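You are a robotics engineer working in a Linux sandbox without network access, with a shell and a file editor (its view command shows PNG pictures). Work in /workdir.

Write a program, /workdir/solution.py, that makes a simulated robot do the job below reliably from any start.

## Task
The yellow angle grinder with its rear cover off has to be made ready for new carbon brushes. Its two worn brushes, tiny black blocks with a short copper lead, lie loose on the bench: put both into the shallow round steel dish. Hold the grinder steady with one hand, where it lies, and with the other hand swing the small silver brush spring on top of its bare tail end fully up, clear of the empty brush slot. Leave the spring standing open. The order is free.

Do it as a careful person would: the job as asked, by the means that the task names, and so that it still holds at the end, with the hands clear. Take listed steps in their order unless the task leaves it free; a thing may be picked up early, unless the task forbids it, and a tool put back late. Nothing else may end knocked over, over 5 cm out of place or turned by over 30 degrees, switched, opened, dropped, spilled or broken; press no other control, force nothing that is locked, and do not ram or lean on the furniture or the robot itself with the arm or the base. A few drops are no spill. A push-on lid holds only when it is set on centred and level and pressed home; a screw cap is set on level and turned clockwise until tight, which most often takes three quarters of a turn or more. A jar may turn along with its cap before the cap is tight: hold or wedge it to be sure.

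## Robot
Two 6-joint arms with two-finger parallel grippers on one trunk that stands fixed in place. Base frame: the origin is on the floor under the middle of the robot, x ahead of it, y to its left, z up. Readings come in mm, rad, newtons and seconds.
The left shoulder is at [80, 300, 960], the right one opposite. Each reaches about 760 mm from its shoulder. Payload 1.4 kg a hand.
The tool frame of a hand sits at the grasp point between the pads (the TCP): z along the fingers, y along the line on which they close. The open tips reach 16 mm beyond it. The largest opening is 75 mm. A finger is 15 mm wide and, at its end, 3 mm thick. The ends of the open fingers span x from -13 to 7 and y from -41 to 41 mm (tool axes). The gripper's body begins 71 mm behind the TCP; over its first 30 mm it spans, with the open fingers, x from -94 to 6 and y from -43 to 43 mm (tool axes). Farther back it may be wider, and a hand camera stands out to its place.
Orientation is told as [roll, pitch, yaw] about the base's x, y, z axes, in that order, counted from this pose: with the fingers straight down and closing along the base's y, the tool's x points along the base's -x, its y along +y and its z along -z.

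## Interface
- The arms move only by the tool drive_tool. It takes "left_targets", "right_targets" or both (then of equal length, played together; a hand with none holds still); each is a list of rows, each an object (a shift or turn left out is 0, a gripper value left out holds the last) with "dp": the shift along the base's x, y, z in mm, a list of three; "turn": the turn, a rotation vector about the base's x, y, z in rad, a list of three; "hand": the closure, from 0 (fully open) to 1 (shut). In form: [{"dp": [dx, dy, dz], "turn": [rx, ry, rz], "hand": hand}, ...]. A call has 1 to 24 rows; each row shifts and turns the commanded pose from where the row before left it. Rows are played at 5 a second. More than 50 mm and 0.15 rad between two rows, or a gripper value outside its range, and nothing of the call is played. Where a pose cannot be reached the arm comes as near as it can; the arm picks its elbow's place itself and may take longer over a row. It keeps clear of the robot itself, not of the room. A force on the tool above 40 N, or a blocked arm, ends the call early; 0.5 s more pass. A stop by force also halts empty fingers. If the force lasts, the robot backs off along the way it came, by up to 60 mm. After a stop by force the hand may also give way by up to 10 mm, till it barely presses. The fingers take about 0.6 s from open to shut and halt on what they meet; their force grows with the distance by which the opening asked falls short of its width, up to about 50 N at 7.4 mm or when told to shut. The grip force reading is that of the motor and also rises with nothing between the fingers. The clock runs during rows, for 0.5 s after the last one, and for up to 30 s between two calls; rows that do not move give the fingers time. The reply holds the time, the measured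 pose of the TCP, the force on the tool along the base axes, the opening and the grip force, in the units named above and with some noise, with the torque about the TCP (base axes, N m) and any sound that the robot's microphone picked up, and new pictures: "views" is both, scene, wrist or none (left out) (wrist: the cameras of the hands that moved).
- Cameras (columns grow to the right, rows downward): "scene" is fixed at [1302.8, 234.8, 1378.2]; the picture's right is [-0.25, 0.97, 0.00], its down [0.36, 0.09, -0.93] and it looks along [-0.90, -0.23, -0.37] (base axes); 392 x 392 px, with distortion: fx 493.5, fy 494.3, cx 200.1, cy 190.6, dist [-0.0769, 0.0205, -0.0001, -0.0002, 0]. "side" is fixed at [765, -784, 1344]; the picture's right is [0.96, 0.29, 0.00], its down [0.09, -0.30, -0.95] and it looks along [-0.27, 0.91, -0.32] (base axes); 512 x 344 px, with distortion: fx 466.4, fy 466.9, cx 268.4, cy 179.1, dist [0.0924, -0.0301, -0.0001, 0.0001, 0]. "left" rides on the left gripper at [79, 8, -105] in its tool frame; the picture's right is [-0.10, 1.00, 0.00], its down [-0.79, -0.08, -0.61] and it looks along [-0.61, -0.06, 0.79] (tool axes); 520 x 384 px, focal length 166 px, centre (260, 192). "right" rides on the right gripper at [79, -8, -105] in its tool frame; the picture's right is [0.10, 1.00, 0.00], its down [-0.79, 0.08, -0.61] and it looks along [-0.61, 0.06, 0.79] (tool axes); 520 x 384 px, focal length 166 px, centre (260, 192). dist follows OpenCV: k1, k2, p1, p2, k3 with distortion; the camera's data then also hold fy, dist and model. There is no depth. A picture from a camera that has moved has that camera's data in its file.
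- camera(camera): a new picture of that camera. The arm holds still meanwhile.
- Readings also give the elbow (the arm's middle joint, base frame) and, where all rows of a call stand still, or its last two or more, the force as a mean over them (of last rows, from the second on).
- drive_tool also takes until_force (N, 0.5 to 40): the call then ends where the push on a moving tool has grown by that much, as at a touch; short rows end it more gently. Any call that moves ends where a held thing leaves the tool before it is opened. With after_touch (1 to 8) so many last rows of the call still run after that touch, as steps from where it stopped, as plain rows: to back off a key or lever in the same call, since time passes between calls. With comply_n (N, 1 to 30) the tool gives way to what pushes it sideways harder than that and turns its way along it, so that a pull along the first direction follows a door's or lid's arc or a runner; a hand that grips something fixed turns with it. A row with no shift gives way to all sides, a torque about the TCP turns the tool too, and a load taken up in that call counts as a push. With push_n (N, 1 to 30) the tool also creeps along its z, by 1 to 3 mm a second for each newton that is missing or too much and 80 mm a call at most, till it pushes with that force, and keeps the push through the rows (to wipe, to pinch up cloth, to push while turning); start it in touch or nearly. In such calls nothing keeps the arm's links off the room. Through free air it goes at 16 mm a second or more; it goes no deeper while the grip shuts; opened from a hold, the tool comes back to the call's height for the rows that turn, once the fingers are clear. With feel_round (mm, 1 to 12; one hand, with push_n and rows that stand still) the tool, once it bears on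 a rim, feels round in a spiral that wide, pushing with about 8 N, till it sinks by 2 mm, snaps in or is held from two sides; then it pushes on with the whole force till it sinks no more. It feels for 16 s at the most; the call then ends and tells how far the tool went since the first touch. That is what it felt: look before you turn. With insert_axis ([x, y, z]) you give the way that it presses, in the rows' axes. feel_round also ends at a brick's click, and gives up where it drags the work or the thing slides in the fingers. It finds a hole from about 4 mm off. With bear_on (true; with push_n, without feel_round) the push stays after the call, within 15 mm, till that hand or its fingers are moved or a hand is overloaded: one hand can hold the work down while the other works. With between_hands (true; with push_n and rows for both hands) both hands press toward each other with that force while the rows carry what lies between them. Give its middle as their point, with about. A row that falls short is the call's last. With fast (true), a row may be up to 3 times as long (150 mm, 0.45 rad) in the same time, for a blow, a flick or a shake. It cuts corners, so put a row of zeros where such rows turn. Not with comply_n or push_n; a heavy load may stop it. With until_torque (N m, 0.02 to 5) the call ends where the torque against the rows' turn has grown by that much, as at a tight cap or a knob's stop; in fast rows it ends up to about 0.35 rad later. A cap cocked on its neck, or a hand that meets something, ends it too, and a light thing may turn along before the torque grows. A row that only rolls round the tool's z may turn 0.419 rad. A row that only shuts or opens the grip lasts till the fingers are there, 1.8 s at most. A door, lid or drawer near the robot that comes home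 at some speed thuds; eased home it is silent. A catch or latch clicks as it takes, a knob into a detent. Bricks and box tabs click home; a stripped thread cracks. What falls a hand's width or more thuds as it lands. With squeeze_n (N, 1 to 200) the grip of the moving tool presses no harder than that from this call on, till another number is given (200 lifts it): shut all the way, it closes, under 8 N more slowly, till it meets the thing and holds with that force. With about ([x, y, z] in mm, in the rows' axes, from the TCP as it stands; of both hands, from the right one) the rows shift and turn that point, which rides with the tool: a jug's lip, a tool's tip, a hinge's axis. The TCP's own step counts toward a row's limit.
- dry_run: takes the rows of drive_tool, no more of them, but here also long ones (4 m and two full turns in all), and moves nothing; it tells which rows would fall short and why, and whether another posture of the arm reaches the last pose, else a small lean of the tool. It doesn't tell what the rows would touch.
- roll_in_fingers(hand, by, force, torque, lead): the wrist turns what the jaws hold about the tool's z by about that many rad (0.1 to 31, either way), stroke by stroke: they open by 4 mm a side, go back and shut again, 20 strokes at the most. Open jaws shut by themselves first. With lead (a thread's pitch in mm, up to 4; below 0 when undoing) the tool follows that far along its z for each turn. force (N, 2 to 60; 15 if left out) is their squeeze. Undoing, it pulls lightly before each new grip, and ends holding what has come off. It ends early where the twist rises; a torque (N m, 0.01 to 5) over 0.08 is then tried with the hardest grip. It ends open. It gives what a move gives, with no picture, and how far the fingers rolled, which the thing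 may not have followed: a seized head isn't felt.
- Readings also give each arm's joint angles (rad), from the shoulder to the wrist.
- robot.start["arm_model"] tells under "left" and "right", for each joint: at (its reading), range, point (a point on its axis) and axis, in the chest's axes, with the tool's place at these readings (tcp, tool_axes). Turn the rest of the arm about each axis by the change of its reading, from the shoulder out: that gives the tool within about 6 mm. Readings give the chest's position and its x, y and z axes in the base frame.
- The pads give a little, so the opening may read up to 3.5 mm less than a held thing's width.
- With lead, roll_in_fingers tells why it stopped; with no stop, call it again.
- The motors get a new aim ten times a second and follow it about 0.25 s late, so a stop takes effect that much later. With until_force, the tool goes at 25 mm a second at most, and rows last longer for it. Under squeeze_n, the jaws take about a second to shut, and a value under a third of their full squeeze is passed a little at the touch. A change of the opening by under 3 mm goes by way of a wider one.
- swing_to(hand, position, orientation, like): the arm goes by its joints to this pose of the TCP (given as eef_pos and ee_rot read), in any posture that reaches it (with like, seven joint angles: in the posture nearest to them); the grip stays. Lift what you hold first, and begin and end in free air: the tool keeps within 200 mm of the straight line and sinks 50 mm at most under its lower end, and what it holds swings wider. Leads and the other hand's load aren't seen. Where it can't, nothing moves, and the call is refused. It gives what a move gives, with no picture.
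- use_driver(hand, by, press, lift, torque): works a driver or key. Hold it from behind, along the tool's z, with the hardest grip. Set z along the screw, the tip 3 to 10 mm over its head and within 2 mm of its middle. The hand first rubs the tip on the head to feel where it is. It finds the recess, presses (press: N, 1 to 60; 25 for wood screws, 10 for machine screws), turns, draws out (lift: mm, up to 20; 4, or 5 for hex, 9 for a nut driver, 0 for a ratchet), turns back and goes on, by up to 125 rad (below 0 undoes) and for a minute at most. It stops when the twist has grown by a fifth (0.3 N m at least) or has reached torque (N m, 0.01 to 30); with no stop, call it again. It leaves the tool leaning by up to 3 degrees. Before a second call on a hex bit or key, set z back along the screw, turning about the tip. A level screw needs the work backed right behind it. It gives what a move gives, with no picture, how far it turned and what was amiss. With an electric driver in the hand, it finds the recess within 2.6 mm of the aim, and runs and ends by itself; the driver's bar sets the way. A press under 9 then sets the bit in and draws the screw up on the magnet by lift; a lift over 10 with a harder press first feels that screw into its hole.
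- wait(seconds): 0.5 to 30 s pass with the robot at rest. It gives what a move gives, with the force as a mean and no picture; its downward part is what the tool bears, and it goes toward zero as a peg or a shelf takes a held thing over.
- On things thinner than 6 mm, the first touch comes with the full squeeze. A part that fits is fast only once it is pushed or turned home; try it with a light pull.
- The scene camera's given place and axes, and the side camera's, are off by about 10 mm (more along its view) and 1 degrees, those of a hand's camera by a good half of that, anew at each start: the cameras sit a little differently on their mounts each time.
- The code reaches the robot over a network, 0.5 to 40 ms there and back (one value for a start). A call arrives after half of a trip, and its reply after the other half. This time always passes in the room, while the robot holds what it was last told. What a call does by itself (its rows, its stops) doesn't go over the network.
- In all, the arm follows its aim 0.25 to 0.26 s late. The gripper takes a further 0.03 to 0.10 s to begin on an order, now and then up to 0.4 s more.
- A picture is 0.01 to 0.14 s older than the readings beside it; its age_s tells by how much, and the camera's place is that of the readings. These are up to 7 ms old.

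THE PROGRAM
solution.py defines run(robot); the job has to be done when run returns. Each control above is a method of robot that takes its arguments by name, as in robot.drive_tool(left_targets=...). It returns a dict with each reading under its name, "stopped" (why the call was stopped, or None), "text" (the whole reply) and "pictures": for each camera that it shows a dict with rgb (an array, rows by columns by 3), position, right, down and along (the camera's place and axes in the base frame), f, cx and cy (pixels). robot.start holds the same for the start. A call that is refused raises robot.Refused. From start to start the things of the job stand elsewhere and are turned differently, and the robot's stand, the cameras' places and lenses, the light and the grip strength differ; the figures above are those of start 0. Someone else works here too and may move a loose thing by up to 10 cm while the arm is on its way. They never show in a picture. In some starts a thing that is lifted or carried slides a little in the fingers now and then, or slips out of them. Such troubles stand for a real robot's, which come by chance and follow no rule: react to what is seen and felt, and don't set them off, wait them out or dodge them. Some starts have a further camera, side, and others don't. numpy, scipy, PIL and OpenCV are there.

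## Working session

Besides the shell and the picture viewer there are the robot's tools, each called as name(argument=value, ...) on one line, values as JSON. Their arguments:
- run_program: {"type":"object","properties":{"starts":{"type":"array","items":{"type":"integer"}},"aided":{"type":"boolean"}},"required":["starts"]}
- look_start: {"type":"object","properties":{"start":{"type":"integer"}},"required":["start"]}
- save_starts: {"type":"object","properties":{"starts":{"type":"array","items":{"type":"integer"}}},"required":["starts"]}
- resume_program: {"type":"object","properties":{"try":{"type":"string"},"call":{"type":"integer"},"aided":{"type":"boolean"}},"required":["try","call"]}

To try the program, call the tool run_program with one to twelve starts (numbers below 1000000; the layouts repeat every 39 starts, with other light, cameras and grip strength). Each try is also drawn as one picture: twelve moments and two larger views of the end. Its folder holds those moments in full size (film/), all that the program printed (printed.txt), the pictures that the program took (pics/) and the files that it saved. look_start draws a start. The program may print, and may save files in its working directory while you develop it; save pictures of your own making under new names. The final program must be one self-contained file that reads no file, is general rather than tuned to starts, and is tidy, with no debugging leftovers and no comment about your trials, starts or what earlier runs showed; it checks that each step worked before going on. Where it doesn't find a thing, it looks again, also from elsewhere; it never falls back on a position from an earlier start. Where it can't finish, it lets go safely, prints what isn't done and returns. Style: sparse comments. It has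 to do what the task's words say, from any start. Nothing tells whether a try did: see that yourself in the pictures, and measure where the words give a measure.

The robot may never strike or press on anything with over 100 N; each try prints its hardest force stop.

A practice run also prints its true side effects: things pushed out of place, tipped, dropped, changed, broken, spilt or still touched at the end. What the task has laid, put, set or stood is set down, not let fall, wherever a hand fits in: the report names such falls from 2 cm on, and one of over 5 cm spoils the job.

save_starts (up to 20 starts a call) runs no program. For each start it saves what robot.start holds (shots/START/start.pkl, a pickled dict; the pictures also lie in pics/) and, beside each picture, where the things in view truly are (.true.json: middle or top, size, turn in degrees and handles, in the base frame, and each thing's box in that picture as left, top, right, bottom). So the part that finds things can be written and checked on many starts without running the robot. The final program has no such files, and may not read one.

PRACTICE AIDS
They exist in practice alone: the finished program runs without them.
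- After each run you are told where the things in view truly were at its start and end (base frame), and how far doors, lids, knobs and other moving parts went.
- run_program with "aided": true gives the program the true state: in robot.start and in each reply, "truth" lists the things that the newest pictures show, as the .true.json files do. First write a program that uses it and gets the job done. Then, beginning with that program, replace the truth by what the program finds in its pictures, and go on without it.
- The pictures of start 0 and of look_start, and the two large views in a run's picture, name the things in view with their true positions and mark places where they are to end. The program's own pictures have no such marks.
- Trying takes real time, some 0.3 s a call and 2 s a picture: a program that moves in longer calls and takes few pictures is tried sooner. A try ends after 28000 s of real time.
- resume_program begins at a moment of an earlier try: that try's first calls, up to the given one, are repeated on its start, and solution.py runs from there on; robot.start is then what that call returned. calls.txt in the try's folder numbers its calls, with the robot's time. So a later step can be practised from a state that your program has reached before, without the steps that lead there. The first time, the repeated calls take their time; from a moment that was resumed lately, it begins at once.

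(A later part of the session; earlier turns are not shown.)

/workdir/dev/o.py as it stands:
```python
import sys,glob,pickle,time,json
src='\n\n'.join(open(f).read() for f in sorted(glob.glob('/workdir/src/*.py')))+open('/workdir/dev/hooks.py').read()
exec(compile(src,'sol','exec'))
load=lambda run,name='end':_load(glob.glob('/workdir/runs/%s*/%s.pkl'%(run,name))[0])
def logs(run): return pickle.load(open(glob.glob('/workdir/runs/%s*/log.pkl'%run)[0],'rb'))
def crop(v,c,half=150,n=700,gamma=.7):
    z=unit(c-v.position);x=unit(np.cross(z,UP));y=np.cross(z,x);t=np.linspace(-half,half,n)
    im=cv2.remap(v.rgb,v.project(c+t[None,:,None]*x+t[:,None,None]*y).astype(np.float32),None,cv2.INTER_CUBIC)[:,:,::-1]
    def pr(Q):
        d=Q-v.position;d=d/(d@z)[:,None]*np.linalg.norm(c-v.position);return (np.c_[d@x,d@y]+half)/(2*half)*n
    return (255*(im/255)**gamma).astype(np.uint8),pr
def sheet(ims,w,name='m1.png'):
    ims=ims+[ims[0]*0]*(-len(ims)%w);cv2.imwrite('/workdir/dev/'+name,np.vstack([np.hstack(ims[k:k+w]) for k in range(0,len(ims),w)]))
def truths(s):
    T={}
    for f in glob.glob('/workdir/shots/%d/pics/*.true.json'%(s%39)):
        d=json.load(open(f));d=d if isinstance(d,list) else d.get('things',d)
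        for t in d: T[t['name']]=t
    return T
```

run_program(starts=[138,143,146,132,151])

```text
start 138: the program ran to its end; ended at 818 s after 470 calls; force stops 1, the hardest at 40 N; side effects: none; picture: runs/034_start138/film.png
truly, at the start (base frame, mm): worn carbon brush middle [790.0, -69.0, 927.0], turned -113.0 degrees; steel parts dish middle [715.0, 30.0, 941.0], turned -90.0 degrees; used carbon brush middle [700.0, -126.0, 927.0], turned -90.0 degrees; angle grinder middle [581.0, 132.0, 959.0], turned 0.0 degrees; guard clamp lever middle [559.0, 271.0, 955.0], turned to -0.0 degrees (shut 0.0, open 70.0); rear cover middle [580.0, -291.0, 950.0], turned 1.0 degrees; solder spool middle [559.0, 392.0, 938.0], turned -90.0 degrees; worn grinding disc middle [580.0, 248.0, 938.0], turned -90.0 degrees; disc guard middle [590.0, 219.0, 940.0], turned to -0.0 degrees (shut -40.0, open 40.0); spindle lock button middle [570.0, 207.0, 1002.0], slid to -0.0 (shut 0.0, open 4.0); cover screw middle [569.0, -458.0, 923.0], turned -140.0 degrees; cross-head screwdriver middle [569.0, -113.0, 928.0], turned -66.0 degrees; grinder switch middle [615.0, 121.0, 963.0], slid to -0.0 (shut 0.0, open 12.0); grinder cord middle [679.0, -381.0, 929.0]; tape measure middle [685.0, 381.0, 937.0], turned -87.0 degrees; soldering gun middle [637.0, 607.0, 936.0], turned -103.0 degrees
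truly, at the end (base frame, mm): worn carbon brush middle [804.0, -68.0, 923.0], turned -153.0 degrees; steel parts dish middle [721.0, 35.0, 941.0], turned -89.0 degrees; used carbon brush middle [736.0, 22.0, 937.0], turned -46.0 degrees; angle grinder middle [581.0, 132.0, 959.0], turned 1.0 degrees; spindle lock button middle [570.0, 207.0, 1002.0], slid to -0.0 (shut 0.0, open 4.0); guard clamp lever middle [558.0, 271.0, 955.0], turned to -0.0 degrees (shut 0.0, open 70.0); rear cover middle [580.0, -290.0, 950.0], turned 2.0 degrees; solder spool middle [559.0, 392.0, 938.0], turned -90.0 degrees; worn grinding disc middle [579.0, 247.0, 938.0], turned -89.0 degrees; disc guard middle [590.0, 219.0, 940.0], turned to -0.0 degrees (shut -40.0, open 40.0); cross-head screwdriver middle [569.0, -112.0, 928.0], turned -67.0 degrees; tape lock slider middle [649.0, 384.0, 937.0], slid to 0.0 (shut 0.0, open 6.0); tape hook middle [653.0, 398.0, 937.0], slid to -0.0 (shut 0.0, open 48.0); grinder switch middle [616.0, 121.0, 963.0], slid to -0.0 (shut 0.0, open 12.0); grinder cord middle [680.0, -380.0, 928.0]; tape measure middle [685.0, 381.0, 937.0], turned -87.0 degrees
truly, parts that move: guard clamp lever turns from 0 (shut) to 70 (open) degrees: -0 at the start, -0 to -0 on the way, -0 at the end; disc guard turns from -40 (shut) to 40 (open) degrees: -0 at the start, -0 to -0 on the way, -0 at the end; spindle lock button slides from 0 (shut) to 4 (open) mm: -0 at the start, -0 to -0 on the way, -0 at the end; grinder switch slides from 0 (shut) to 12 (open) mm: -0 at the start, -0 to -0 on the way, -0 at the end; tape lock slider slides from 0 (shut) to 6 (open) mm: 0 at the start, 0 to 0 on the way, 0 at the end; tape hook slides from 0 (shut) to 48 (open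) mm: -0 at the start, -0 to -0 on the way, -0 at the end; spare switch rocker turns from -10 (shut) to 10 (open) degrees: -10 at the start, -10 to -10 on the way, -10 at the end; brush box flap turns from 0 (shut) to 130 (open) degrees: -0 at the start, -0 to -0 on the way, -0 at the end
r 0.20 block 0.95] close 0.47 [ 0.8 -5.9 -0.7] w [195.   0. -90.]
pinch cost 1.55 lean 1.15 tilt -0.83 open 12 bend 0.47 gap 9.2 [4.8 6.3 2.2] others 1
sight [-0.4  0.6  0.8] 1.35 [ 1.3 -0.5  0.3] 1.26 [ 0.9 -0.6  0. ] shut 0.0 lifted 12.3

lead 1.00 [ 784. -107.  921.] False right 3 dish [4. 6. 0.] 0.50 [0.38 bulk 0.03 copper 0.18 block 0.81] close 0.38 [ 0.2 -0.1 -0.6] w [196.   0. -90.]
pinch cost 1.54 lean 1.14 tilt -0.82 open 12 bend 0.49 gap 9.4 [6.  5.5 3.3] others 2
sight [ 0.  -0.2 -0.5] 1.29 [ 0.4 -0.2 -0.2] 1.44 [ 0.5 -0.5 -0.3] shut 0.3 lifted 12.1

lead 1.00 [ 785. -107.  921.] False right 3 dish [2. 6. 0.] 0.46 [0.44 bulk 0.01 copper 0.18 block 0.95] close 0.44 [-0.2  0.5 -0.4] w [193.   0. -90.]
pinch cost 1.53 lean 1.15 tilt -0.82 open 12 bend 0.49 gap 9.2 [5.8 5.6 3.1] others 0
sight [-0.2  0.1  0. ] 1.33 [ 0.6 -0.3 -0.2] 1.45 [ 0.6 -0.8  0.5] shut 0.0 lifted 12.0

lead 1.00 [ 784. -106.  921.] False right 3 dish [4. 4. 0.] 0.47 [0.47 bulk 0.01 copper 0.18 block 0.89] close 0.47 [ 3.8  3.2 -0.6] w [254.  45.   0.]
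pinch cost 1.26 lean 1.16 tilt -0.85 open 12 bend 0.49 gap 7.9 [4.4 4.1 2. ] others 2
sight [0.  0.1 0.2] 1.45 [ 1.7 -0.7  0.2] 1.35 [-0.9 -2.   0.8] [call 284: stopped in row 2 (right hand): the force on the tool passed its limit at 40 N (the readings are from after the stop); the commanded pose is now the measured one] shut 0.0 lifted 11.8

lead 1.00 [ 788. -103.  921.] False right 3 dish [4. 6. 0.] 0.42 [0.41 bulk 0.04 copper 0.18 block 1.00] close 0.41 [ 9.2  1.9 -0.8] w [199.   0. -90.]
pinch cost 1.77 lean 1.22 tilt -0.87 open 12 bend 0.48 gap 5.0 [6.2 6.2 3.5] others 4
sight [ 1.  -0.4  0.2] 1.20 [ 1.1 -0.5 -0.3] 1.22 [-0.4  0.3  0.6] shut 0.0 lifted 11.9

lead 1.00 [ 797. -101.  921.] False right 3 dish  0.24 [0.44 bulk 0.04 copper 0.17 block 1.00] close 0.44 [ 0.4  0.4 -0.5] w [200.   0. -90.]
pinch cost 1.79 lean 1.23 tilt -0.88 open 12 bend 0.48 gap 4.0 [4.8 6.5 3.1] others 0
sight [ 0.4 -0.5 -0.7] 1.32 [ 0.8 -0.6 -1.3] 1.17 [-0.9 -0.7  0.4] shut 0.8 lifted 11.7
Not done: the brushes are not both in the dish (a brush cannot be picked up).
<stow_brushes call 348>
watch [-1.8  3.5 -4.   0. ] 0.91 5 0.32
body [ 2.8 -1.9  2.6  0. ] 0.48
above 0.23 hold [ 1.2 -0.8  1.7] [2.4 0.  1.6] 57.2 16.6
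<held call 386>
push 0.20 0.65 1.0 53.0 sight [-0.2 -2.4  0.   0. ] 0.89 level 2.5 end 7.4,-9.2,2.1 after 41
watch [ 1.4 -1.6 -1.7  0. ] 0.94 81 0.52
watch [ 0.9 -0.5 -0.6  0. ] 0.86 81 0.34
<open_spring call 469>
<withdraw call 470>

start 143: the program ran to its end; ended at 434 s after 254 calls; force stops 0; side effects: none; picture: runs/034_start143/film.png
truly, at the start (base frame, mm): worn carbon brush middle [649.0, -204.0, 927.0], turned 34.0 degrees; steel parts dish middle [665.0, -70.0, 941.0], turned -90.0 degrees; used carbon brush middle [650.0, -226.0, 927.0], turned -90.0 degrees; angle grinder middle [531.0, 32.0, 959.0], turned 0.0 degrees; solder spool middle [509.0, 292.0, 938.0], turned -90.0 degrees; cross-head screwdriver middle [519.0, -213.0, 928.0], turned -66.0 degrees; rear cover middle [530.0, -391.0, 950.0], turned 1.0 degrees; guard clamp lever middle [509.0, 171.0, 955.0], turned to -0.0 degrees (shut 0.0, open 70.0); side handle middle [464.0, 510.0, 941.0], turned 172.0 degrees; flange nut middle [530.0, 148.0, 933.0], turned -90.0 degrees; worn grinding disc middle [530.0, 148.0, 938.0], turned -90.0 degrees; grinder spindle middle [530.0, 147.0, 940.0], turned to 0.0 degrees (shut 0.0, open 360.0); soldering gun middle [587.0, 507.0, 936.0], turned -103.0 degrees; disc guard middle [540.0, 119.0, 940.0], turned to -0.0 degrees (shut -40.0, open 40.0); spindle lock button middle [520.0, 107.0, 1002.0], slid to -0.0 (shut 0.0, open 4.0); tape measure middle [635.0, 281.0, 937.0], turned -87.0 degrees
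truly, at the end (base frame, mm): worn carbon brush middle [691.0, -92.0, 939.0], turned 48.0 degrees; steel parts dish middle [665.0, -70.0, 941.0], turned -90.0 degrees; used carbon brush middle [663.0, -51.0, 941.0], turned -47.0 degrees; angle grinder middle [531.0, 32.0, 959.0], turned 0.0 degrees; upper brush spring middle [542.0, -39.0, 973.0], turned to 80.0 degrees (shut 0.0, open 80.0); solder spool middle [509.0, 292.0, 938.0], turned -90.0 degrees; rear cover middle [530.0, -390.0, 950.0], turned 2.0 degrees; cross-head screwdriver middle [519.0, -212.0, 928.0], turned -67.0 degrees; guard clamp lever middle [509.0, 171.0, 955.0], turned to -0.0 degrees (shut 0.0, open 70.0); spindle lock button middle [520.0, 107.0, 1002.0], slid to -0.0 (shut 0.0, open 4.0); tape lock slider middle [599.0, 284.0, 937.0], slid to 0.0 (shut 0.0, open 6.0); tape hook middle [603.0, 298.0, 937.0], slid to -0.0 (shut 0.0, open 48.0); worn grinding disc middle [530.0, 148.0, 938.0], turned -90.0 degrees; soldering gun middle [587.0, 507.0, 936.0], turned -103.0 degrees; tape measure middle [635.0, 281.0, 937.0], turned -87.0 degrees; disc guard middle [540.0, 119.0, 940.0], turned to -0.0 degrees (shut -40.0, open 40.0)
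truly, parts that move: guard clamp lever turns from 0 (shut) to 70 (open) degrees: -0 at the start, -0 to -0 on the way, -0 at the end; grinder spindle turns from 0 (shut) to 360 (open) degrees: 0 at the start, 0 to 0 on the way, 0 at the end; disc guard turns from -40 (shut) to 40 (open) degrees: -0 at the start, -0 to -0 on the way, -0 at the end; spindle lock button slides from 0 (shut) to 4 (open) mm: -0 at the start, -0 to -0 on the way, -0 at the end; grinder switch slides from 0 (shut) to 12 (open) mm: -0 at the start, -0 to -0 on the way, -0 at the end; tape lock slider slides from 0 (shut) to 6 (open) mm: 0 at the start, 0 to 0 on the way, 0 at the end; tape hook slides from 0 (shut) to 48 (open) mm: -0 at the start, -0 to -0 on the way, -0 at the end; spare switch rocker turns from -10 (shut) to 10 (open) degrees: -10 at the start, -10 to -10 on the way, -10 at the end
map 917.4676127105092 [664.  -64.  958.5] 0.7310498158584278 [536.6 -27.1 973.1   0. ] 0.5037369192985588
<map_room call 42>

lead 0.40 [ 651. -226.  930.] False right 3 dish [-2.  0.  0.] 0.31 [0.62 bulk 0.02 copper 0.24 block 0.99] close 0.62 [-0.8 -0.1 -1.8] u [273.   0.   0.]
pinch cost 0.01 lean 0.55 tilt -0.29 open 17 bend 0.94 gap 16.8 [-1.9  0.1 -3.3] others 28
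sight [-0.   1.1  0.3] 1.14 [-0.7  1.4  0.3] 1.35 [-0.9  0.1 -0.5] shut 4.3 lifted 4.3
release cost 0.03 lean 0.76 tilt -0.68 bend 0.93 gap 13.5 [-2.   1.6 30. ]
dish [0. 0. 2.] 0.80 down [0.1 0.4 1.7] 4.0
dish [-2. -2.  2.] 0.79 0.24 [  1.  14. -17.] 0.04 [-51. -12. -12.] 
lead 0.30 [605. 316. 925.] False left 3 dish  0.07 [0.27 bulk 0.94 copper 0.10 block 1.00] close 0.00 [-4.2  0.2  4. ] u [ 96.   0. -90.]

lead 0.29 [ 652. -196.  930.] False right 3 dish [-4.  0.  0.] 0.36 [0.53 bulk 0.01 copper 0.27 block 0.97] close 0.53 [ 0.   0.  -1.1] w [32.  0.  0.]
pinch cost 0.01 lean 0.67 tilt -0.27 open 16 bend 0.84 gap 15.4 [-0.6 -0.  -2.8] others 4
sight [-0.  0. -0.] 1.33 lifted 16.1

lead 1.00 [ 653. -196.  917.] False right 3 dish [-4.  0.  0.] 0.44 [0.47 bulk 0.01 copper 0.25 block 0.98] close 0.47 [ 0.   0.4 11. ] w [34.  0.  0.]
pinch cost 0.01 lean 0.67 tilt -0.27 open 17 bend 0.83 gap 15.4 [-0.3 -0.1 -3. ] others 4
sight [-0.1  0.5  0.4] 1.31 [-0.   0.5  0.7] 1.35 [-0.4 -0.2  0.1] shut 3.8 lifted 3.8
release cost 0.16 lean 0.99 tilt -0.34 bend 1.00 gap 21.1 [ 21.  -22.5  30. ]
dish [ 0.  0. -2.] 0.52 down [-0.4  0.5  1.8] 3.8
dish [0. 0. 0.] 0.74 0.44 [ 29. -18. -24.] 0.42 [  1.  14. -17.] <stow_brushes call 153>
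watch [-1.6 -2.1 -2.6  0. ] 0.91 6 0.35
body [ 2.3  2.7  0.  -0. ] 0.56
above 0.22 hold [-0.6  0.7 -0.5] [-1.1  0.  -0.2] 54.8 16.8
<held call 189>
push 0.20 0.35 1.0 62.0 sight [-0.  -1.7  0.   0. ] 0.91 level 1.8 end 7.3,-8.1,1.1 after 30
watch [-0.2  1.3 -0.   0. ] 0.95 80 0.62
watch [-0.3  0.3 -0.4  0. ] 0.90 80 0.41
<open_spring call 252>
<withdraw call 254>

start 146: the program ran to its end; ended at 602 s after 323 calls; force stops 0; side effects: none; picture: runs/034_start146/film.png
truly, at the start (base frame, mm): worn carbon brush middle [727.0, -88.0, 927.0], turned -156.0 degrees; steel parts dish middle [683.0, 46.0, 941.0], turned -8.0 degrees; used carbon brush middle [650.0, -126.0, 927.0], turned -90.0 degrees; angle grinder middle [531.0, 132.0, 959.0], turned 0.0 degrees; guard clamp lever middle [509.0, 271.0, 955.0], turned to -0.0 degrees (shut 0.0, open 70.0); solder spool middle [509.0, 392.0, 938.0], turned -90.0 degrees; rear cover middle [530.0, -291.0, 950.0], turned 1.0 degrees; worn grinding disc middle [530.0, 248.0, 938.0], turned -90.0 degrees; disc guard middle [540.0, 219.0, 940.0], turned to -0.0 degrees (shut -40.0, open 40.0); spindle lock button middle [520.0, 207.0, 1002.0], slid to -0.0 (shut 0.0, open 4.0); cross-head screwdriver middle [519.0, -113.0, 928.0], turned -66.0 degrees; grinder switch middle [565.0, 121.0, 963.0], slid to -0.0 (shut 0.0, open 12.0); grinder cord middle [629.0, -381.0, 929.0]; tape measure middle [635.0, 381.0, 937.0], turned -87.0 degrees; side handle middle [464.0, 610.0, 941.0], turned 172.0 degrees; soldering gun middle [587.0, 607.0, 936.0], turned -103.0 degrees
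truly, at the end (base frame, mm): worn carbon brush middle [698.0, 20.0, 937.0], turned -87.0 degrees; steel parts dish middle [683.0, 45.0, 941.0], turned -9.0 degrees; used carbon brush middle [707.0, 49.0, 937.0], turned -3.0 degrees; angle grinder middle [531.0, 132.0, 959.0], turned 1.0 degrees; spindle lock button middle [520.0, 207.0, 1002.0], slid to -0.0 (shut 0.0, open 4.0); guard clamp lever middle [509.0, 271.0, 955.0], turned to -0.0 degrees (shut 0.0, open 70.0); rear cover middle [530.0, -290.0, 950.0], turned 2.0 degrees; worn grinding disc middle [530.0, 248.0, 938.0], turned -90.0 degrees; solder spool middle [509.0, 392.0, 938.0], turned -90.0 degrees; disc guard middle [540.0, 219.0, 940.0], turned to 0.0 degrees (shut -40.0, open 40.0); cross-head screwdriver middle [519.0, -112.0, 928.0], turned -67.0 degrees; tape lock slider middle [599.0, 384.0, 937.0], slid to 0.0 (shut 0.0, open 6.0); tape hook middle [603.0, 398.0, 937.0], slid to -0.0 (shut 0.0, open 48.0); grinder switch middle [566.0, 121.0, 963.0], slid to -0.0 (shut 0.0, open 12.0); tape measure middle [635.0, 381.0, 937.0], turned -87.0 degrees; grinder cord middle [629.0, -380.0, 928.0]
truly, parts that move: guard clamp lever turns from 0 (shut) to 70 (open) degrees: -0 at the start, -0 to -0 on the way, -0 at the end; disc guard turns from -40 (shut) to 40 (open) degrees: -0 at the start, -0 to -0 on the way, 0 at the end; spindle lock button slides from 0 (shut) to 4 (open) mm: -0 at the start, -0 to -0 on the way, -0 at the end; grinder switch slides from 0 (shut) to 12 (open) mm: -0 at the start, -0 to -0 on the way, -0 at the end; tape lock slider slides from 0 (shut) to 6 (open) mm: 0 at the start, 0 to 0 on the way, 0 at the end; tape hook slides from 0 (shut) to 48 (open) mm: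 -0 at the start, -0 to -0 on the way, -0 at the end; brush box flap turns from 0 (shut) to 130 (open) degrees: -0 at the start, -0 to -0 on the way, -0 at the end; spare switch rocker turns from -10 (shut) to 10 (open) degrees: -10 at the start, -10 to -10 on the way, -10 at the end
[ 29.   0. -26.] 0.06 [ 22.   3. -26.] 
lead 0.37 [711. -78. 935.] False right 3 dish [ 0.  0. -2.] 0.42 [0.40 bulk 0.01 copper 0.23 block 1.00] close 0.40 [ 3.2 -2.4 -4.7] w [206.   0.   0.]
pinch cost 0.03 lean 0.82 tilt 0.65 open 13 bend 0.82 gap 15.9 [-2.1  0.  -2.6] others 2
sight [ 3.3 -7.8  4.9] 0.15 
lead 1.00 [714. -80. 920.] False right 3 dish  0.21 [0.50 bulk 0.03 copper 0.22 block 1.00] close 0.50 [ 0.2  0.1 10.5] w [206.   0.   0.]
pinch cost 0.03 lean 0.82 tilt 0.64 open 13 bend 0.81 gap 15.6 [-2.8  0.1 -2.3] others 5
sight [0.4 0.5 0.1] 0.05 
lead 1.00 [715. -80. 920.] False right 3 dish  0.28 [0.49 bulk 0.02 copper 0.19 block 0.99] close 0.49 [-0.2 -0.3 10.5] w [204.   0.   0.]
pinch cost 0.03 lean 0.82 tilt 0.64 open 13 bend 0.81 gap 15.4 [-2.4  0.  -2.6] others 5
sight [ 0.   0.7 -0.2] 0.09 
lead 1.00 [715. -80. 920.] False right 3 dish  0.10 [0.45 bulk 0.01 copper 0.21 block 0.99] close 0.45 [ 0.1  0.  10.4] w [205.   0.   0.]
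pinch cost 0.03 lean 0.84 tilt -0.68 open 13 bend 0.87 gap 16.6 [-2.5  0.1 -2.6] others 0
sight [-0.1 -0.7 -0.5] 0.36 
lead 1.00 [715. -80. 920.] False right 3 dish [ 2. -6.  0.] 0.41 [0.56 bulk 0.06 copper 0.22 block 0.99] close 0.56 [-0.2  0.3 10.3] w [204.   0.   0.]
pinch cost 0.04 lean 0.83 tilt -0.65 open 15 bend 0.82 gap 15.6 [-3.1 -0.1 -0.8] others 30
sight [ 0.9 -0.2  0.2] 0.31 
lead 1.00 [714. -80. 920.] False right 3 dish  0.29 [0.45 bulk 0.04 copper 0.16 block 0.98] close 0.45 [ 0.3 -0.4 10.3] w [206.   0.   0.]
pinch cost 0.03 lean 0.83 tilt -0.67 open 13 bend 0.84 gap 16.6 [-2.4 -0.  -1.9] others 9
sight [0.3 0.6 0.5] 0.05 
lead 1.00 [715. -80. 920.] False right 3 dish  0.10 [0.42 bulk 0.03 copper 0.21 block 1.00] close 0.42 [-0.2  0.2 10.1] w [206.   0.   0.]
pinch cost 0.03 lean 0.81 tilt 0.64 open 13 bend 0.79 gap 17.0 [-2.5 -0.2 -2.3] others 1
sight [-0.1  0.6 -0.2] 1.63 [-0.2  0.2 -0.2] 1.52 [0.2 0.2 0.3] shut 6.6 lifted 6.6
release cost 0.74 lean 1.08 tilt -0.39 bend 0.70 gap 7.7 [ 10.  -21.4  31.8]
dish [-2.  0.  0.] 0.54 down [-0.4 -0.8 -1. ] 6.6
dish [0. 0. 0.] 0.72 0.40 [ 10. -29. -26.] 0.37 [ 29.   0. -26.] <stow_brushes call 229>
watch [-0.6 -2.3 -3.1  0. ] 0.95 4 0.39
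body [-1.2  3.3  1.1 -0. ] 0.57
above 0.24 hold [-1.7  1.  -0.3] [-1.6  0.1  0.2] 54.9 16.6
<held call 264>
push 0.20 0.50 1.0 57.0 sight [-0.3 -0.9  0.   0. ] 0.92 level 2.2 end 7.9,-9.3,1.4 after 21
watch [-0.   0.9  0.1  0. ] 0.91 78 0.67
watch [ 0.  -0.2 -0.2  0. ] 0.93 78 0.64
<open_spring call 321>
<withdraw call 323>

start 132: the program ran to its end; ended at 430 s after 243 calls; force stops 0; side effects: none; picture: runs/034_start132/film.png
truly, at the start (base frame, mm): worn carbon brush middle [709.0, -107.0, 927.0], turned 108.0 degrees; steel parts dish middle [681.0, 33.0, 941.0], turned -172.0 degrees; used carbon brush middle [650.0, -126.0, 927.0], turned -90.0 degrees; angle grinder middle [531.0, 132.0, 959.0], turned 0.0 degrees; solder spool middle [509.0, 392.0, 938.0], turned -90.0 degrees; rear cover middle [530.0, -291.0, 950.0], turned 1.0 degrees; worn grinding disc middle [530.0, 248.0, 938.0], turned -90.0 degrees; disc guard middle [540.0, 219.0, 940.0], turned to -0.0 degrees (shut -40.0, open 40.0); spindle lock button middle [520.0, 207.0, 1002.0], slid to -0.0 (shut 0.0, open 4.0); cover screw middle [519.0, -458.0, 923.0], turned -140.0 degrees; cross-head screwdriver middle [519.0, -113.0, 928.0], turned -66.0 degrees; tape lock slider middle [599.0, 384.0, 937.0], slid to 0.0 (shut 0.0, open 6.0); grinder switch middle [565.0, 121.0, 963.0], slid to -0.0 (shut 0.0, open 12.0); grinder cord middle [629.0, -381.0, 929.0]; tape measure middle [635.0, 381.0, 937.0], turned -87.0 degrees; side handle middle [464.0, 610.0, 941.0], turned 172.0 degrees
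truly, at the end (base frame, mm): worn carbon brush middle [673.0, 58.0, 939.0], turned 105.0 degrees; steel parts dish middle [681.0, 33.0, 941.0], turned -173.0 degrees; used carbon brush middle [693.0, 46.0, 937.0], turned 8.0 degrees; angle grinder middle [531.0, 132.0, 959.0], turned 1.0 degrees; spindle lock button middle [520.0, 207.0, 1002.0], slid to -0.0 (shut 0.0, open 4.0); guard clamp lever middle [509.0, 271.0, 955.0], turned to -0.0 degrees (shut 0.0, open 70.0); rear cover middle [530.0, -290.0, 950.0], turned 2.0 degrees; worn grinding disc middle [529.0, 247.0, 938.0], turned -89.0 degrees; solder spool middle [509.0, 392.0, 938.0], turned -90.0 degrees; disc guard middle [540.0, 219.0, 940.0], turned to 0.0 degrees (shut -40.0, open 40.0); cross-head screwdriver middle [519.0, -112.0, 928.0], turned -67.0 degrees; tape lock slider middle [599.0, 384.0, 937.0], slid to 0.0 (shut 0.0, open 6.0); tape hook middle [603.0, 398.0, 937.0], slid to -0.0 (shut 0.0, open 48.0); grinder switch middle [566.0, 121.0, 963.0], slid to 0.0 (shut 0.0, open 12.0); tape measure middle [635.0, 381.0, 937.0], turned -87.0 degrees; grinder cord middle [629.0, -380.0, 928.0]
truly, parts that move: disc guard turns from -40 (shut) to 40 (open) degrees: -0 at the start, -0 to -0 on the way, 0 at the end; spindle lock button slides from 0 (shut) to 4 (open) mm: -0 at the start, -0 to -0 on the way, -0 at the end; tape lock slider slides from 0 (shut) to 6 (open) mm: 0 at the start, 0 to 0 on the way, 0 at the end; grinder switch slides from 0 (shut) to 12 (open) mm: -0 at the start, -0 to -0 on the way, 0 at the end; guard clamp lever turns from 0 (shut) to 70 (open) degrees: -0 at the start, -0 to -0 on the way, -0 at the end; tape hook slides from 0 (shut) to 48 (open) mm: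 -0 at the start, -0 to -0 on the way, -0 at the end; brush box flap turns from 0 (shut) to 130 (open) degrees: -0 at the start, -0 to -0 on the way, -0 at the end; spare switch rocker turns from -10 (shut) to 10 (open) degrees: -10 at the start, -10 to -10 on the way, -10 at the end
map 916.4545225655086 [680.   46.  957.5] 0.6627543304984738 [538.2  77.2 973.4   0. ] 0.5418395931822981
<map_room call 42>

lead 0.55 [695. 331. 924.] False left 3 dish  0.11 [0.58 bulk 0.51 copper 0.07 block 1.00] close 0.00 [-1.3 -1.  -1.5] u [244.   0. -90.]

lead 0.41 [ 655. -119.  929.] False right 3 dish  0.28 [0.68 bulk 0.01 copper 0.25 block 1.00] close 0.68 [ 0.3 -0.6 -1.3] u [269.   0.   0.]
pinch cost 0.01 lean 0.56 tilt -0.37 open 19 bend 0.87 gap 16.5 [-2.3  0.1 -2.7] others 1
sight [0.2 1.9 0.6] 1.24 [-0.8  1.4  0.4] 1.53 [-0.7 -0.5 -0.1] shut 6.6 lifted 6.7
release cost 0.25 lean 0.99 tilt -0.80 bend 0.64 gap 8.4 [ 6.3  0.  32.9]
dish [2. 0. 2.] 0.79 down [-0.   1.4  1. ] 6.7
dish [0. 0. 2.] 0.81 0.29 [ 19.   8. -26.] 0.07 [ 11.  10. -26.] 
lead 0.27 [714. -89. 929.] False right 3 dish  0.30 [0.44 bulk 0.02 copper 0.20 block 1.00] close 0.44 [-2.4  0.4 -2. ] w [107.   0.   0.]
pinch cost 0.02 lean 0.95 tilt -0.56 open 13 bend 0.81 gap 15.5 [ 0.6 -0.1 -2. ] others 4
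sight [-0.2  0.3  0.2] 1.24 [-0.3  0.2 -0. ] 1.25 [ 0.5 -0.1  0.1] shut 6.8 lifted 6.8
release cost 0.72 lean 1.00 tilt -0.78 bend 0.71 gap 5.9 [-10.3  19.8  32. ]
dish [2. 0. 0.] 0.59 down [-0.7  0.5 -1.7] 6.8
dish [0. 0. 0.] 0.82 0.41 [-10.  32. -26.] 0.38 [ 18.   8. -26.] <stow_brushes call 138>
watch [-2.2 -1.3 -4.2  0. ] 0.90 7 0.45
body [ 2.1  3.5 -0.   0. ] 0.63
above 0.26 hold [-2.1 -0.7 -0.6] [-3.4  0.8  1.3] 55.4 16.1
<held call 175>
push 0.20 0.50 1.0 57.0 sight [ 1.5 -2.   0.   0. ] 0.85 level 2.2 end 7.6,-8.4,3.3 after 32
watch [-0.8  1.7 -0.3  0. ] 0.97 80 0.52
watch [-0.1  0.5 -0.4  0. ] 0.93 81 0.20
<open_spring call 242>
<withdraw call 243>

start 151: the program ran to its end; ended at 486 s after 280 calls; force stops 0; side effects: none; picture: runs/034_start151/film.png
truly, at the start (base frame, mm): worn carbon brush middle [723.0, -206.0, 927.0], turned -64.0 degrees; steel parts dish middle [669.0, -60.0, 941.0], turned -178.0 degrees; used carbon brush middle [650.0, -226.0, 927.0], turned -90.0 degrees; angle grinder middle [531.0, 32.0, 959.0], turned 0.0 degrees; solder spool middle [509.0, 292.0, 938.0], turned -90.0 degrees; cross-head screwdriver middle [519.0, -213.0, 928.0], turned -66.0 degrees; rear cover middle [530.0, -391.0, 950.0], turned 1.0 degrees; guard clamp lever middle [509.0, 171.0, 955.0], turned to -0.0 degrees (shut 0.0, open 70.0); side handle middle [464.0, 510.0, 941.0], turned 172.0 degrees; worn grinding disc middle [530.0, 148.0, 938.0], turned -90.0 degrees; grinder spindle middle [530.0, 147.0, 940.0], turned to 0.0 degrees (shut 0.0, open 360.0); soldering gun middle [587.0, 507.0, 936.0], turned -103.0 degrees; disc guard middle [540.0, 119.0, 940.0], turned to -0.0 degrees (shut -40.0, open 40.0);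 soldering gun trigger middle [568.0, 459.0, 938.0], slid to -0.0 (shut 0.0, open 6.0); spindle lock button middle [520.0, 107.0, 1002.0], slid to -0.0 (shut 0.0, open 4.0); tape measure middle [635.0, 281.0, 937.0], turned -87.0 degrees
truly, at the end (base frame, mm): worn carbon brush middle [659.0, -25.0, 939.0], turned -29.0 degrees; steel parts dish middle [669.0, -60.0, 941.0], turned -178.0 degrees; used carbon brush middle [667.0, -52.0, 941.0], turned -83.0 degrees; angle grinder middle [532.0, 32.0, 959.0], turned 1.0 degrees; upper brush spring middle [545.0, -39.0, 973.0], turned to 80.0 degrees (shut 0.0, open 80.0); solder spool middle [509.0, 292.0, 938.0], turned -90.0 degrees; rear cover middle [531.0, -389.0, 950.0], turned 3.0 degrees; cross-head screwdriver middle [519.0, -212.0, 928.0], turned -67.0 degrees; guard clamp lever middle [508.0, 170.0, 955.0], turned to -0.0 degrees (shut 0.0, open 70.0); tape lock slider middle [599.0, 284.0, 937.0], slid to 0.0 (shut 0.0, open 6.0); spindle lock button middle [520.0, 107.0, 1002.0], slid to -0.0 (shut 0.0, open 4.0); tape hook middle [603.0, 298.0, 937.0], slid to -0.0 (shut 0.0, open 48.0); soldering gun middle [587.0, 507.0, 936.0], turned -103.0 degrees; worn grinding disc middle [529.0, 147.0, 938.0], turned -89.0 degrees; side handle middle [464.0, 510.0, 941.0], turned 172.0 degrees; tape measure middle [635.0, 281.0, 937.0], turned -87.0 degrees
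truly, parts that move: guard clamp lever turns from 0 (shut) to 70 (open) degrees: -0 at the start, -0 to -0 on the way, -0 at the end; grinder spindle turns from 0 (shut) to 360 (open) degrees: 0 at the start, 0 to 0 on the way, 0 at the end; disc guard turns from -40 (shut) to 40 (open) degrees: -0 at the start, -0 to -0 on the way, -0 at the end; soldering gun trigger slides from 0 (shut) to 6 (open) mm: -0 at the start, -0 to -0 on the way, -0 at the end; spindle lock button slides from 0 (shut) to 4 (open) mm: -0 at the start, -0 to -0 on the way, -0 at the end; grinder switch slides from 0 (shut) to 12 (open) mm: -0 at the start, -0 to -0 on the way, -0 at the end; tape lock slider slides from 0 (shut) to 6 (open) mm: 0 at the start, 0 to 0 on the way, 0 at the end; tape hook slides from 0 (shut) to 48 (open) mm: -0 at the start, -0 to -0 on the way, -0 at the end
map 917.8143556716248 [682.  -84.  958.8] 0.698716679034892 [553.8 -49.4 974.6  -0. ] 0.5278835087274891
<map_room call 42>

lead 0.48 [ 658. -254.  930.] False right 3 dish [ 0.  2. -2.] 0.31 [0.67 bulk 0.04 copper 0.25 block 1.00] close 0.67 [-0.  -0.  -0.9] u [267. 345.   0.]
pinch cost 0.01 lean 0.70 tilt 0.26 open 22 bend 0.87 gap 15.9 [-0.1  0.1 -2.9] others 4
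sight [-0.3 -1.4  0.6] 1.88 [ 0.1 -0.3  0.8] 1.63 [ 1.1 -0.3  0.4] shut 6.3 lifted 6.3
release cost 0.03 lean 0.83 tilt 0.72 bend 0.93 gap 10.4 [ 0.5 -0.6 30. ]
dish [0. 0. 0.] 0.73 down [-0.7 -0.  -0.9] 6.3
dish [ 0. -2. -4.] 0.66 0.51 [ -1.   3. -17.] 0.08 [-65.  -2. -20.] 
lead 0.42 [ 734. -235.  930.] False right 3 dish [ 2. -6.  2.] 0.30 [0.41 bulk 0.01 copper 0.27 block 1.00] close 0.41 [-0.6 -0.4 -1.1] w [294.   0.   0.]
pinch cost 0.03 lean 0.91 tilt 0.55 open 16 bend 0.77 gap 15.9 [ 0.7  0.1 -1.9] others 6
sight [-0.5 -1.  -0.3] 1.58 [-0.   0.  -0.2] 1.49 [-0.4 -0.7  0.7] shut 6.5 lifted 6.5
release cost 0.21 lean 0.82 tilt 0.73 bend 0.79 gap 15.6 [-9.3 30.7 30. ]
dish [0. 0. 0.] 0.67 down [-0.3 -0.1 -0. ] 6.5
dish [-2.  2. -4.] 0.73 0.48 [ -1.   3. -17.] 0.46 [ -2.  33. -26.] <stow_brushes call 128>
watch [-2.1 -3.3 -3.3  0. ] 0.90 8 0.51
body [ 1.1  1.3  0.6 -0. ] 0.49
above 0.22 hold [ 0.7  0.9 -1. ] [-1.4  0.8  2.2] 56.7 16.1
<held call 163>
push 0.20 0.35 1.0 57.0 sight [ 0.2 -2.3  0.   0. ] 0.89 level 1.8 end -5.4,-9.4,1.7 after 11
watch [ 0.   0.  -0.6  0. ] 0.83 4 0.57
push 0.20 0.35 1.0 60.0 sight [-0.2  0.5  0.   0. ] 0.87 level 0.6 end -4.8,-9.5,0.5 after 10
watch [ 0.6 -0.9  0.3  0. ] 0.87 6 0.42
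push 0.20 0.35 1.0 61.0 sight [0.  0.9 0.  0. ] 0.86 level -0.6 end 7.9,-8.5,1.3 after 16
watch [ 1.5 -0.3 -0.6  0. ] 0.93 84 0.31
watch [-0.1  1.6 -0.4  0. ] 0.82 80 0.57
<open_spring call 277>
<withdraw call 280>
```

```bash
cd /workdir; head -30 runs/034_start138/printed.txt; ls runs/034_start138 runs/034_start138/film; ls dev
```

```text
map 920.9843771631944 [712.   2. 962.] 0.6745603458480899 [590.4  46.3 976.9  -0. ] 0.4732587176929919
<map_room call 42>

lead 0.52 [761. 286. 929.] False left 3 dish  0.03 [0.61 bulk 0.61 copper 0.05 block 1.00] close 0.00 [ 2.4 -0.4 -2.7] u [252.   0. -90.]

lead 0.49 [ 691. -159.  933.] False right 3 dish [ 2.  0. -2.] 0.38 [0.57 bulk 0.01 copper 0.22 block 1.00] close 0.57 [ 1.6  0.1 -4.4] u [267.   0.   0.]
pinch cost 0.02 lean 0.64 tilt -0.54 open 13 bend 0.80 gap 15.6 [-2.6  0.1 -2.1] others 1
sight [2.  3.1 2.3] 0.59 
lead 1.00 [ 693. -159.  921.] False right 3 dish [ 0. -6. -2.] 0.38 [0.46 bulk 0.01 copper 0.24 block 1.00] close 0.46 [-0.1  1.   7.9] u [268.   0.   0.]
pinch cost 0.02 lean 0.64 tilt -0.55 open 13 bend 0.82 gap 16.3 [-2.5  0.2 -2.1] others 0
sight [0.3 1.5 0.9] 1.30 [0.6 1.2 0.9] 1.51 [ 0.   0.8 -0.7] shut 6.7 lifted 6.7
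release cost 0.67 lean 1.10 tilt -0.46 bend 0.59 gap 5.9 [  4.4 -15.7  31.7]
dish [ 6.  2. -2.] 0.53 down [-0.   0.6  0.4] 6.7
dish [ 4.  0. -2.] 0.86 0.40 [ 11. -22. -24.] 0.02 [  6. -15. -24.] 
lead 0.24 [ 784. -104.  932.] False right 3 dish [ 2.  0. -2.] 0.31 [0.42 bulk 0.01 copper 0.14 block 1.00] close 0.42 [ 1.3  2.8 -2.8] w [242.   0.   0.]
pinch cost 0.11 lean 1.12 tilt -0.90 open 15 bend 0.60 gap 10.1 [ 2.1  1.  -0.5] others 3
sight [-0.8  0.3 -0.1] 1.16 lifted 15.3

lead 1.00 [ 785. -101.  921.] False right 3 dish [-2. -2.  2.] 0.46 [0.49 bulk 0.00 copper 0.16 block 0.99] close 0.49 [-1.3  0.3  8.9] w [242.   0.   0.]
pinch cost 0.09 lean 1.14 tilt -0.90 open 13 bend 0.63 gap 10.4 [ 1.9  0.4 -0.6] others 0
sight [-1.1  0.7  0.4] 1.11 [-1.   0.5  0.3] 1.06 [-2.2  3.7  0.9] shut 0.0 lifted 13.0

lead 1.00 [ 784. -101.  921.] False right 3 dish [ 6.  6. -2.] 0.49 [0.47 bulk 0.03 copper 0.20 block 0.95] close 0.47 [ 0.8 -5.9 -0.7] w [195.   0. -90.]
pinch cost 1.55 lean 1.15 tilt -0.83 open 12 bend 0.47 gap 9.2 [4.8 6.3 2.2] others 1
sight [-0.4  0.6  0.8] 1.35 [ 1.3 -0.5  0.3] 1.26 [ 0.9 -0.6  0. ] shut 0.0 lifted 12.3

lead 1.00 [ 784. -107.  921.] False right 3 dish [4. 6. 0.] 0.50 [0.38 bulk 0.03 copper 0.18 block 0.81] close 0.38 [ 0.2 -0.1 -0.6] w [196.   0. -90.]
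pinch cost 1.54 lean 1.14 tilt -0.82 open 12 bend 0.49 gap 9.4 [6.  5.5 3.3] others 2
sight [ 0.  -0.2 -0.5] 1.29 [ 0.4 -0.2 -0.2] 1.44 [ 0.5 -0.5 -0.3] shut 0.3 lifted 12.1

runs/034_start138:
calls.txt
end.pkl
film
film.png
held.pkl
log.pkl
map_room.pkl
pics
printed.txt
solution.py
stow_brushes.pkl

runs/034_start138/film:
00_0s.png
01_30s.png
02_58s.png
03_125s.png
04_159s.png
05_203s.png
06_263s.png
07_325s.png
08_408s.png
09_562s.png
10_694s.png
11_818s.png
__pycache__
a.png
b.png
bm.py
build.py
cal3.pkl
close.pkl
crop.py
cs.py
d8_1.pkl
d8_3.pkl
d8_6.pkl
exp.py
fitk.py
gf.py
hooks.py
kin.py
lib.py
m1.png
m2.png
mont.py
nn.pkl
nn.py
o.py
off.py
pavg.npy
pinch.npy
plan1.pkl
plan1.py
plan2.pkl
plan2.py
pm.py
ps.py
sfm.py
sol.py
src_v1
summ.py
t1.py
t10.py
t11.py
t12.py
t13.py
t14.py
t15.py
t16.py
t17.py
t18.py
t19.py
t2.py
t20.py
t21.py
t22.py
t23.py
t24.py
t25.py
t26.py
t27.py
t28.py
t29.py
t3.py
t30.py
t31.py
t32.py
t33.py
t34.py
t35.py
t36.py
t37.py
t4.py
t40.py
t41.py
t42.py
t43.py
t44.py
t45.py
t46.py
t47.py
t48.py
t49.py
t5.py
t50.py
t51.py
t52.py
t53.py
t54.py
t55.py
t56.py
t57.py
t58.py
t59.py
t6.py
t60.py
t61.py
t62.py
t7.py
t70.py
t71.py
t72.py
t73.py
t74.py
t75.py
t76.log
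t76.py
t77.py
t78.py
t79.py
t8.py
t80.py
t81.py
t82.py
t83.py
t84.py
t85.py
t86.py
t87.py
t9.py
views3.pkl
x_close.py
```

View /workdir/runs/034_start138/film.png

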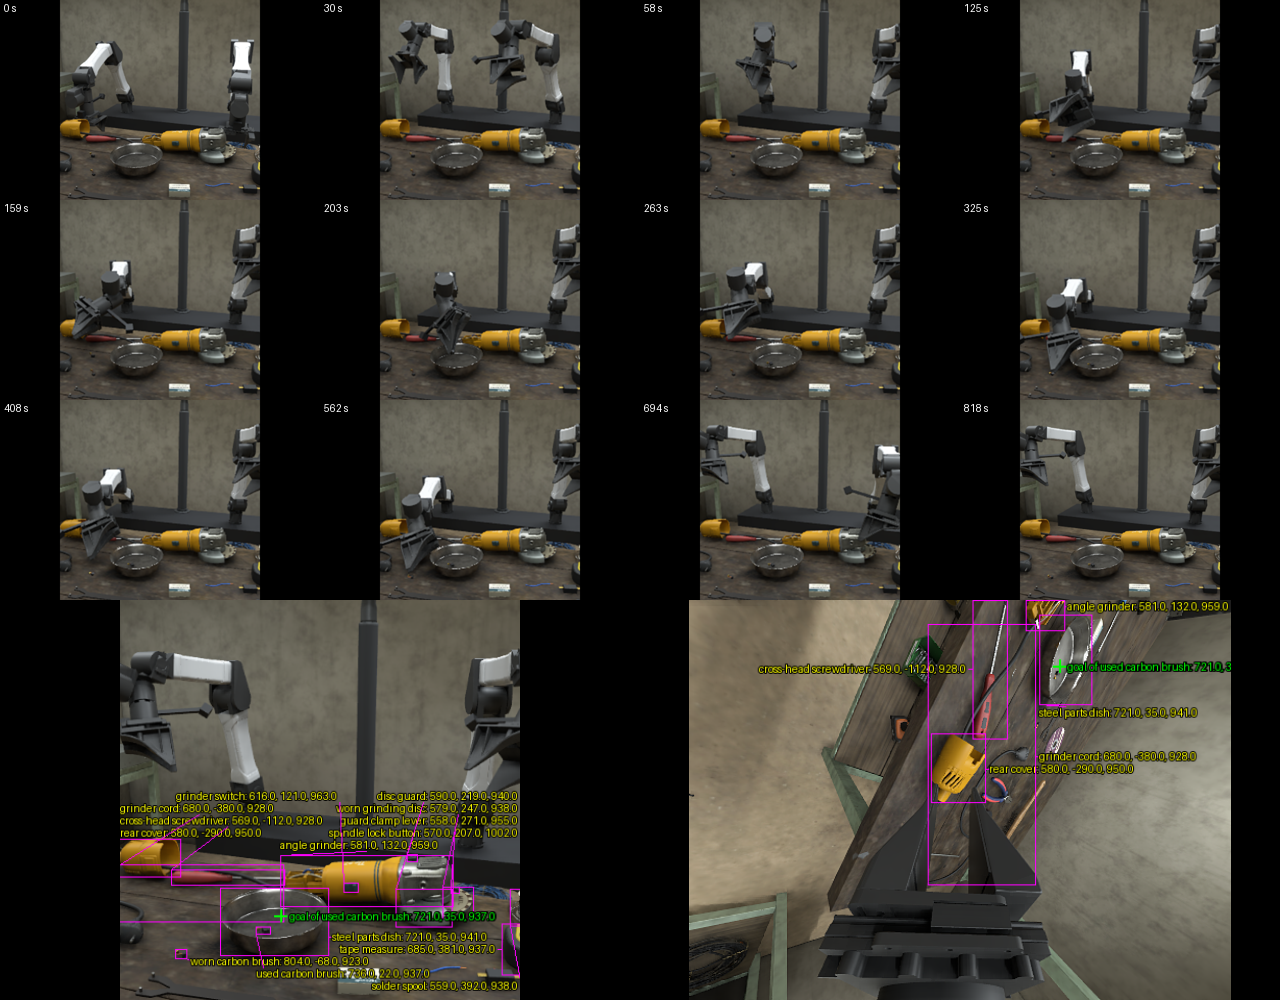

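```bash
cd /workdir; cat > dev/t88.py <<'E'
from o import *
run,a,b=sys.argv[1],int(sys.argv[2]),int(sys.argv[3]);name=sys.argv[4] if len(sys.argv)>4 else 'right'
log,calls=logs(run);rig=load(run)[0];arm=getattr(rig,name)
for i in range(a,b):
    r=log[i];n,kw=calls[i]
    q=np.array(r[name+'_joint angles'])[arm.joints];q0=np.array(log[i-1][name+'_joint angles'])[arm.joints]
    rows=kw.get(name+'_targets',[])
    dp=np.sum([x['dp'] for x in rows],0) if rows else np.zeros(3)
    print(i,n[:5],len(rows),'cmd',dp,'got',np.array(r[name+'_eef_pos'])-log[i-1][name+'_eef_pos'],'dq',np.degrees(q-q0).round(2),'F',np.array(r[name+'_force']),'w',r[name+'_gripper_width'],r['stopped'] or '','REACH' if 'out of reach' in r['text'] else '')
E
cd dev; python - <<'E'
from o import *
for run in ('034_start138','034_start143','034_start151'):
    log,calls=logs(run)
    print(run,[(i,[round(x['hand'],2) for x in (c[1].get('right_targets') or [{}])[:1] if 'hand' in x]) for i,c in enumerate(calls) if c and 'hand' in (c[1].get('right_targets') or [{}])[0]][:22])
E
```

```text
034_start138 [(63, [0.82]), (80, [0.82]), (96, [1.0]), (104, [0.83]), (105, [0.71]), (131, [0.8]), (155, [0.83]), (169, [1.0]), (170, [0.83]), (185, [0.84]), (198, [1.0]), (199, [0.84]), (211, [0.84]), (221, [1.0]), (222, [0.84]), (235, [0.84]), (247, [1.0]), (248, [0.84]), (263, [0.84]), (284, [1.0]), (285, [0.84]), (298, [0.84])]
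034_start143 [(53, [0.77]), (60, [1.0]), (68, [0.83]), (69, [0.71]), (103, [0.78]), (123, [0.77]), (135, [1.0]), (143, [0.83]), (144, [0.71]), (190, [0.65])]
034_start151 [(53, [0.71]), (62, [1.0]), (70, [0.83]), (71, [0.71]), (91, [0.79]), (103, [1.0]), (114, [0.83]), (115, [0.71]), (164, [0.65]), (194, [0.65]), (224, [0.65])]
```

```bash
cd /workdir/dev; sed -i 's/^from o import \*/from o import *\nnp.set_printoptions(precision=2)/' t88.py; python t88.py 034_start138 130 141; echo; python t88.py 034_start138 155 172; echo;  python t88.py 034_start143 102 110
```

```text
155 drive 5 cmd [119.08 -56.8  -12.71] got [115.3 -55.4  13. ] dq [-16.5    5.73   4.93 -32.31 -34.38 -21.2 ] F [0.8 0.5 0.9] w 16.2  
156 drive 7 cmd [  4.06   1.24 -56.78] got [  5.4   0.7 -55.4] dq [-0.11  4.3   0.86 -1.26  0.    0.11] F [-1.5 -0.7  1.4] w 14.0  
Traceback (most recent call last):
  File "/workdir/dev/t88.py", line 7, in <module>
    q=np.array(r[name+'_joint angles'])[arm.joints];q0=np.array(log[i-1][name+'_joint angles'])[arm.joints]
                                                                ~~~~~~~~^^^^^^^^^^^^^^^^^^^^^^
KeyError: 'right_joint angles'
Traceback (most recent call last):
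  File "/workdir/dev/t88.py", line 7, in <module>
    q=np.array(r[name+'_joint angles'])[arm.joints];q0=np.array(log[i-1][name+'_joint angles'])[arm.joints]
               ~^^^^^^^^^^^^^^^^^^^^^^
KeyError: 'right_joint angles'
Traceback (most recent call last):
  File "/workdir/dev/t88.py", line 7, in <module>
    q=np.array(r[name+'_joint angles'])[arm.joints];q0=np.array(log[i-1][name+'_joint angles'])[arm.joints]
                                                                ~~~~~~~~^^^^^^^^^^^^^^^^^^^^^^
KeyError: 'right_joint angles'
```

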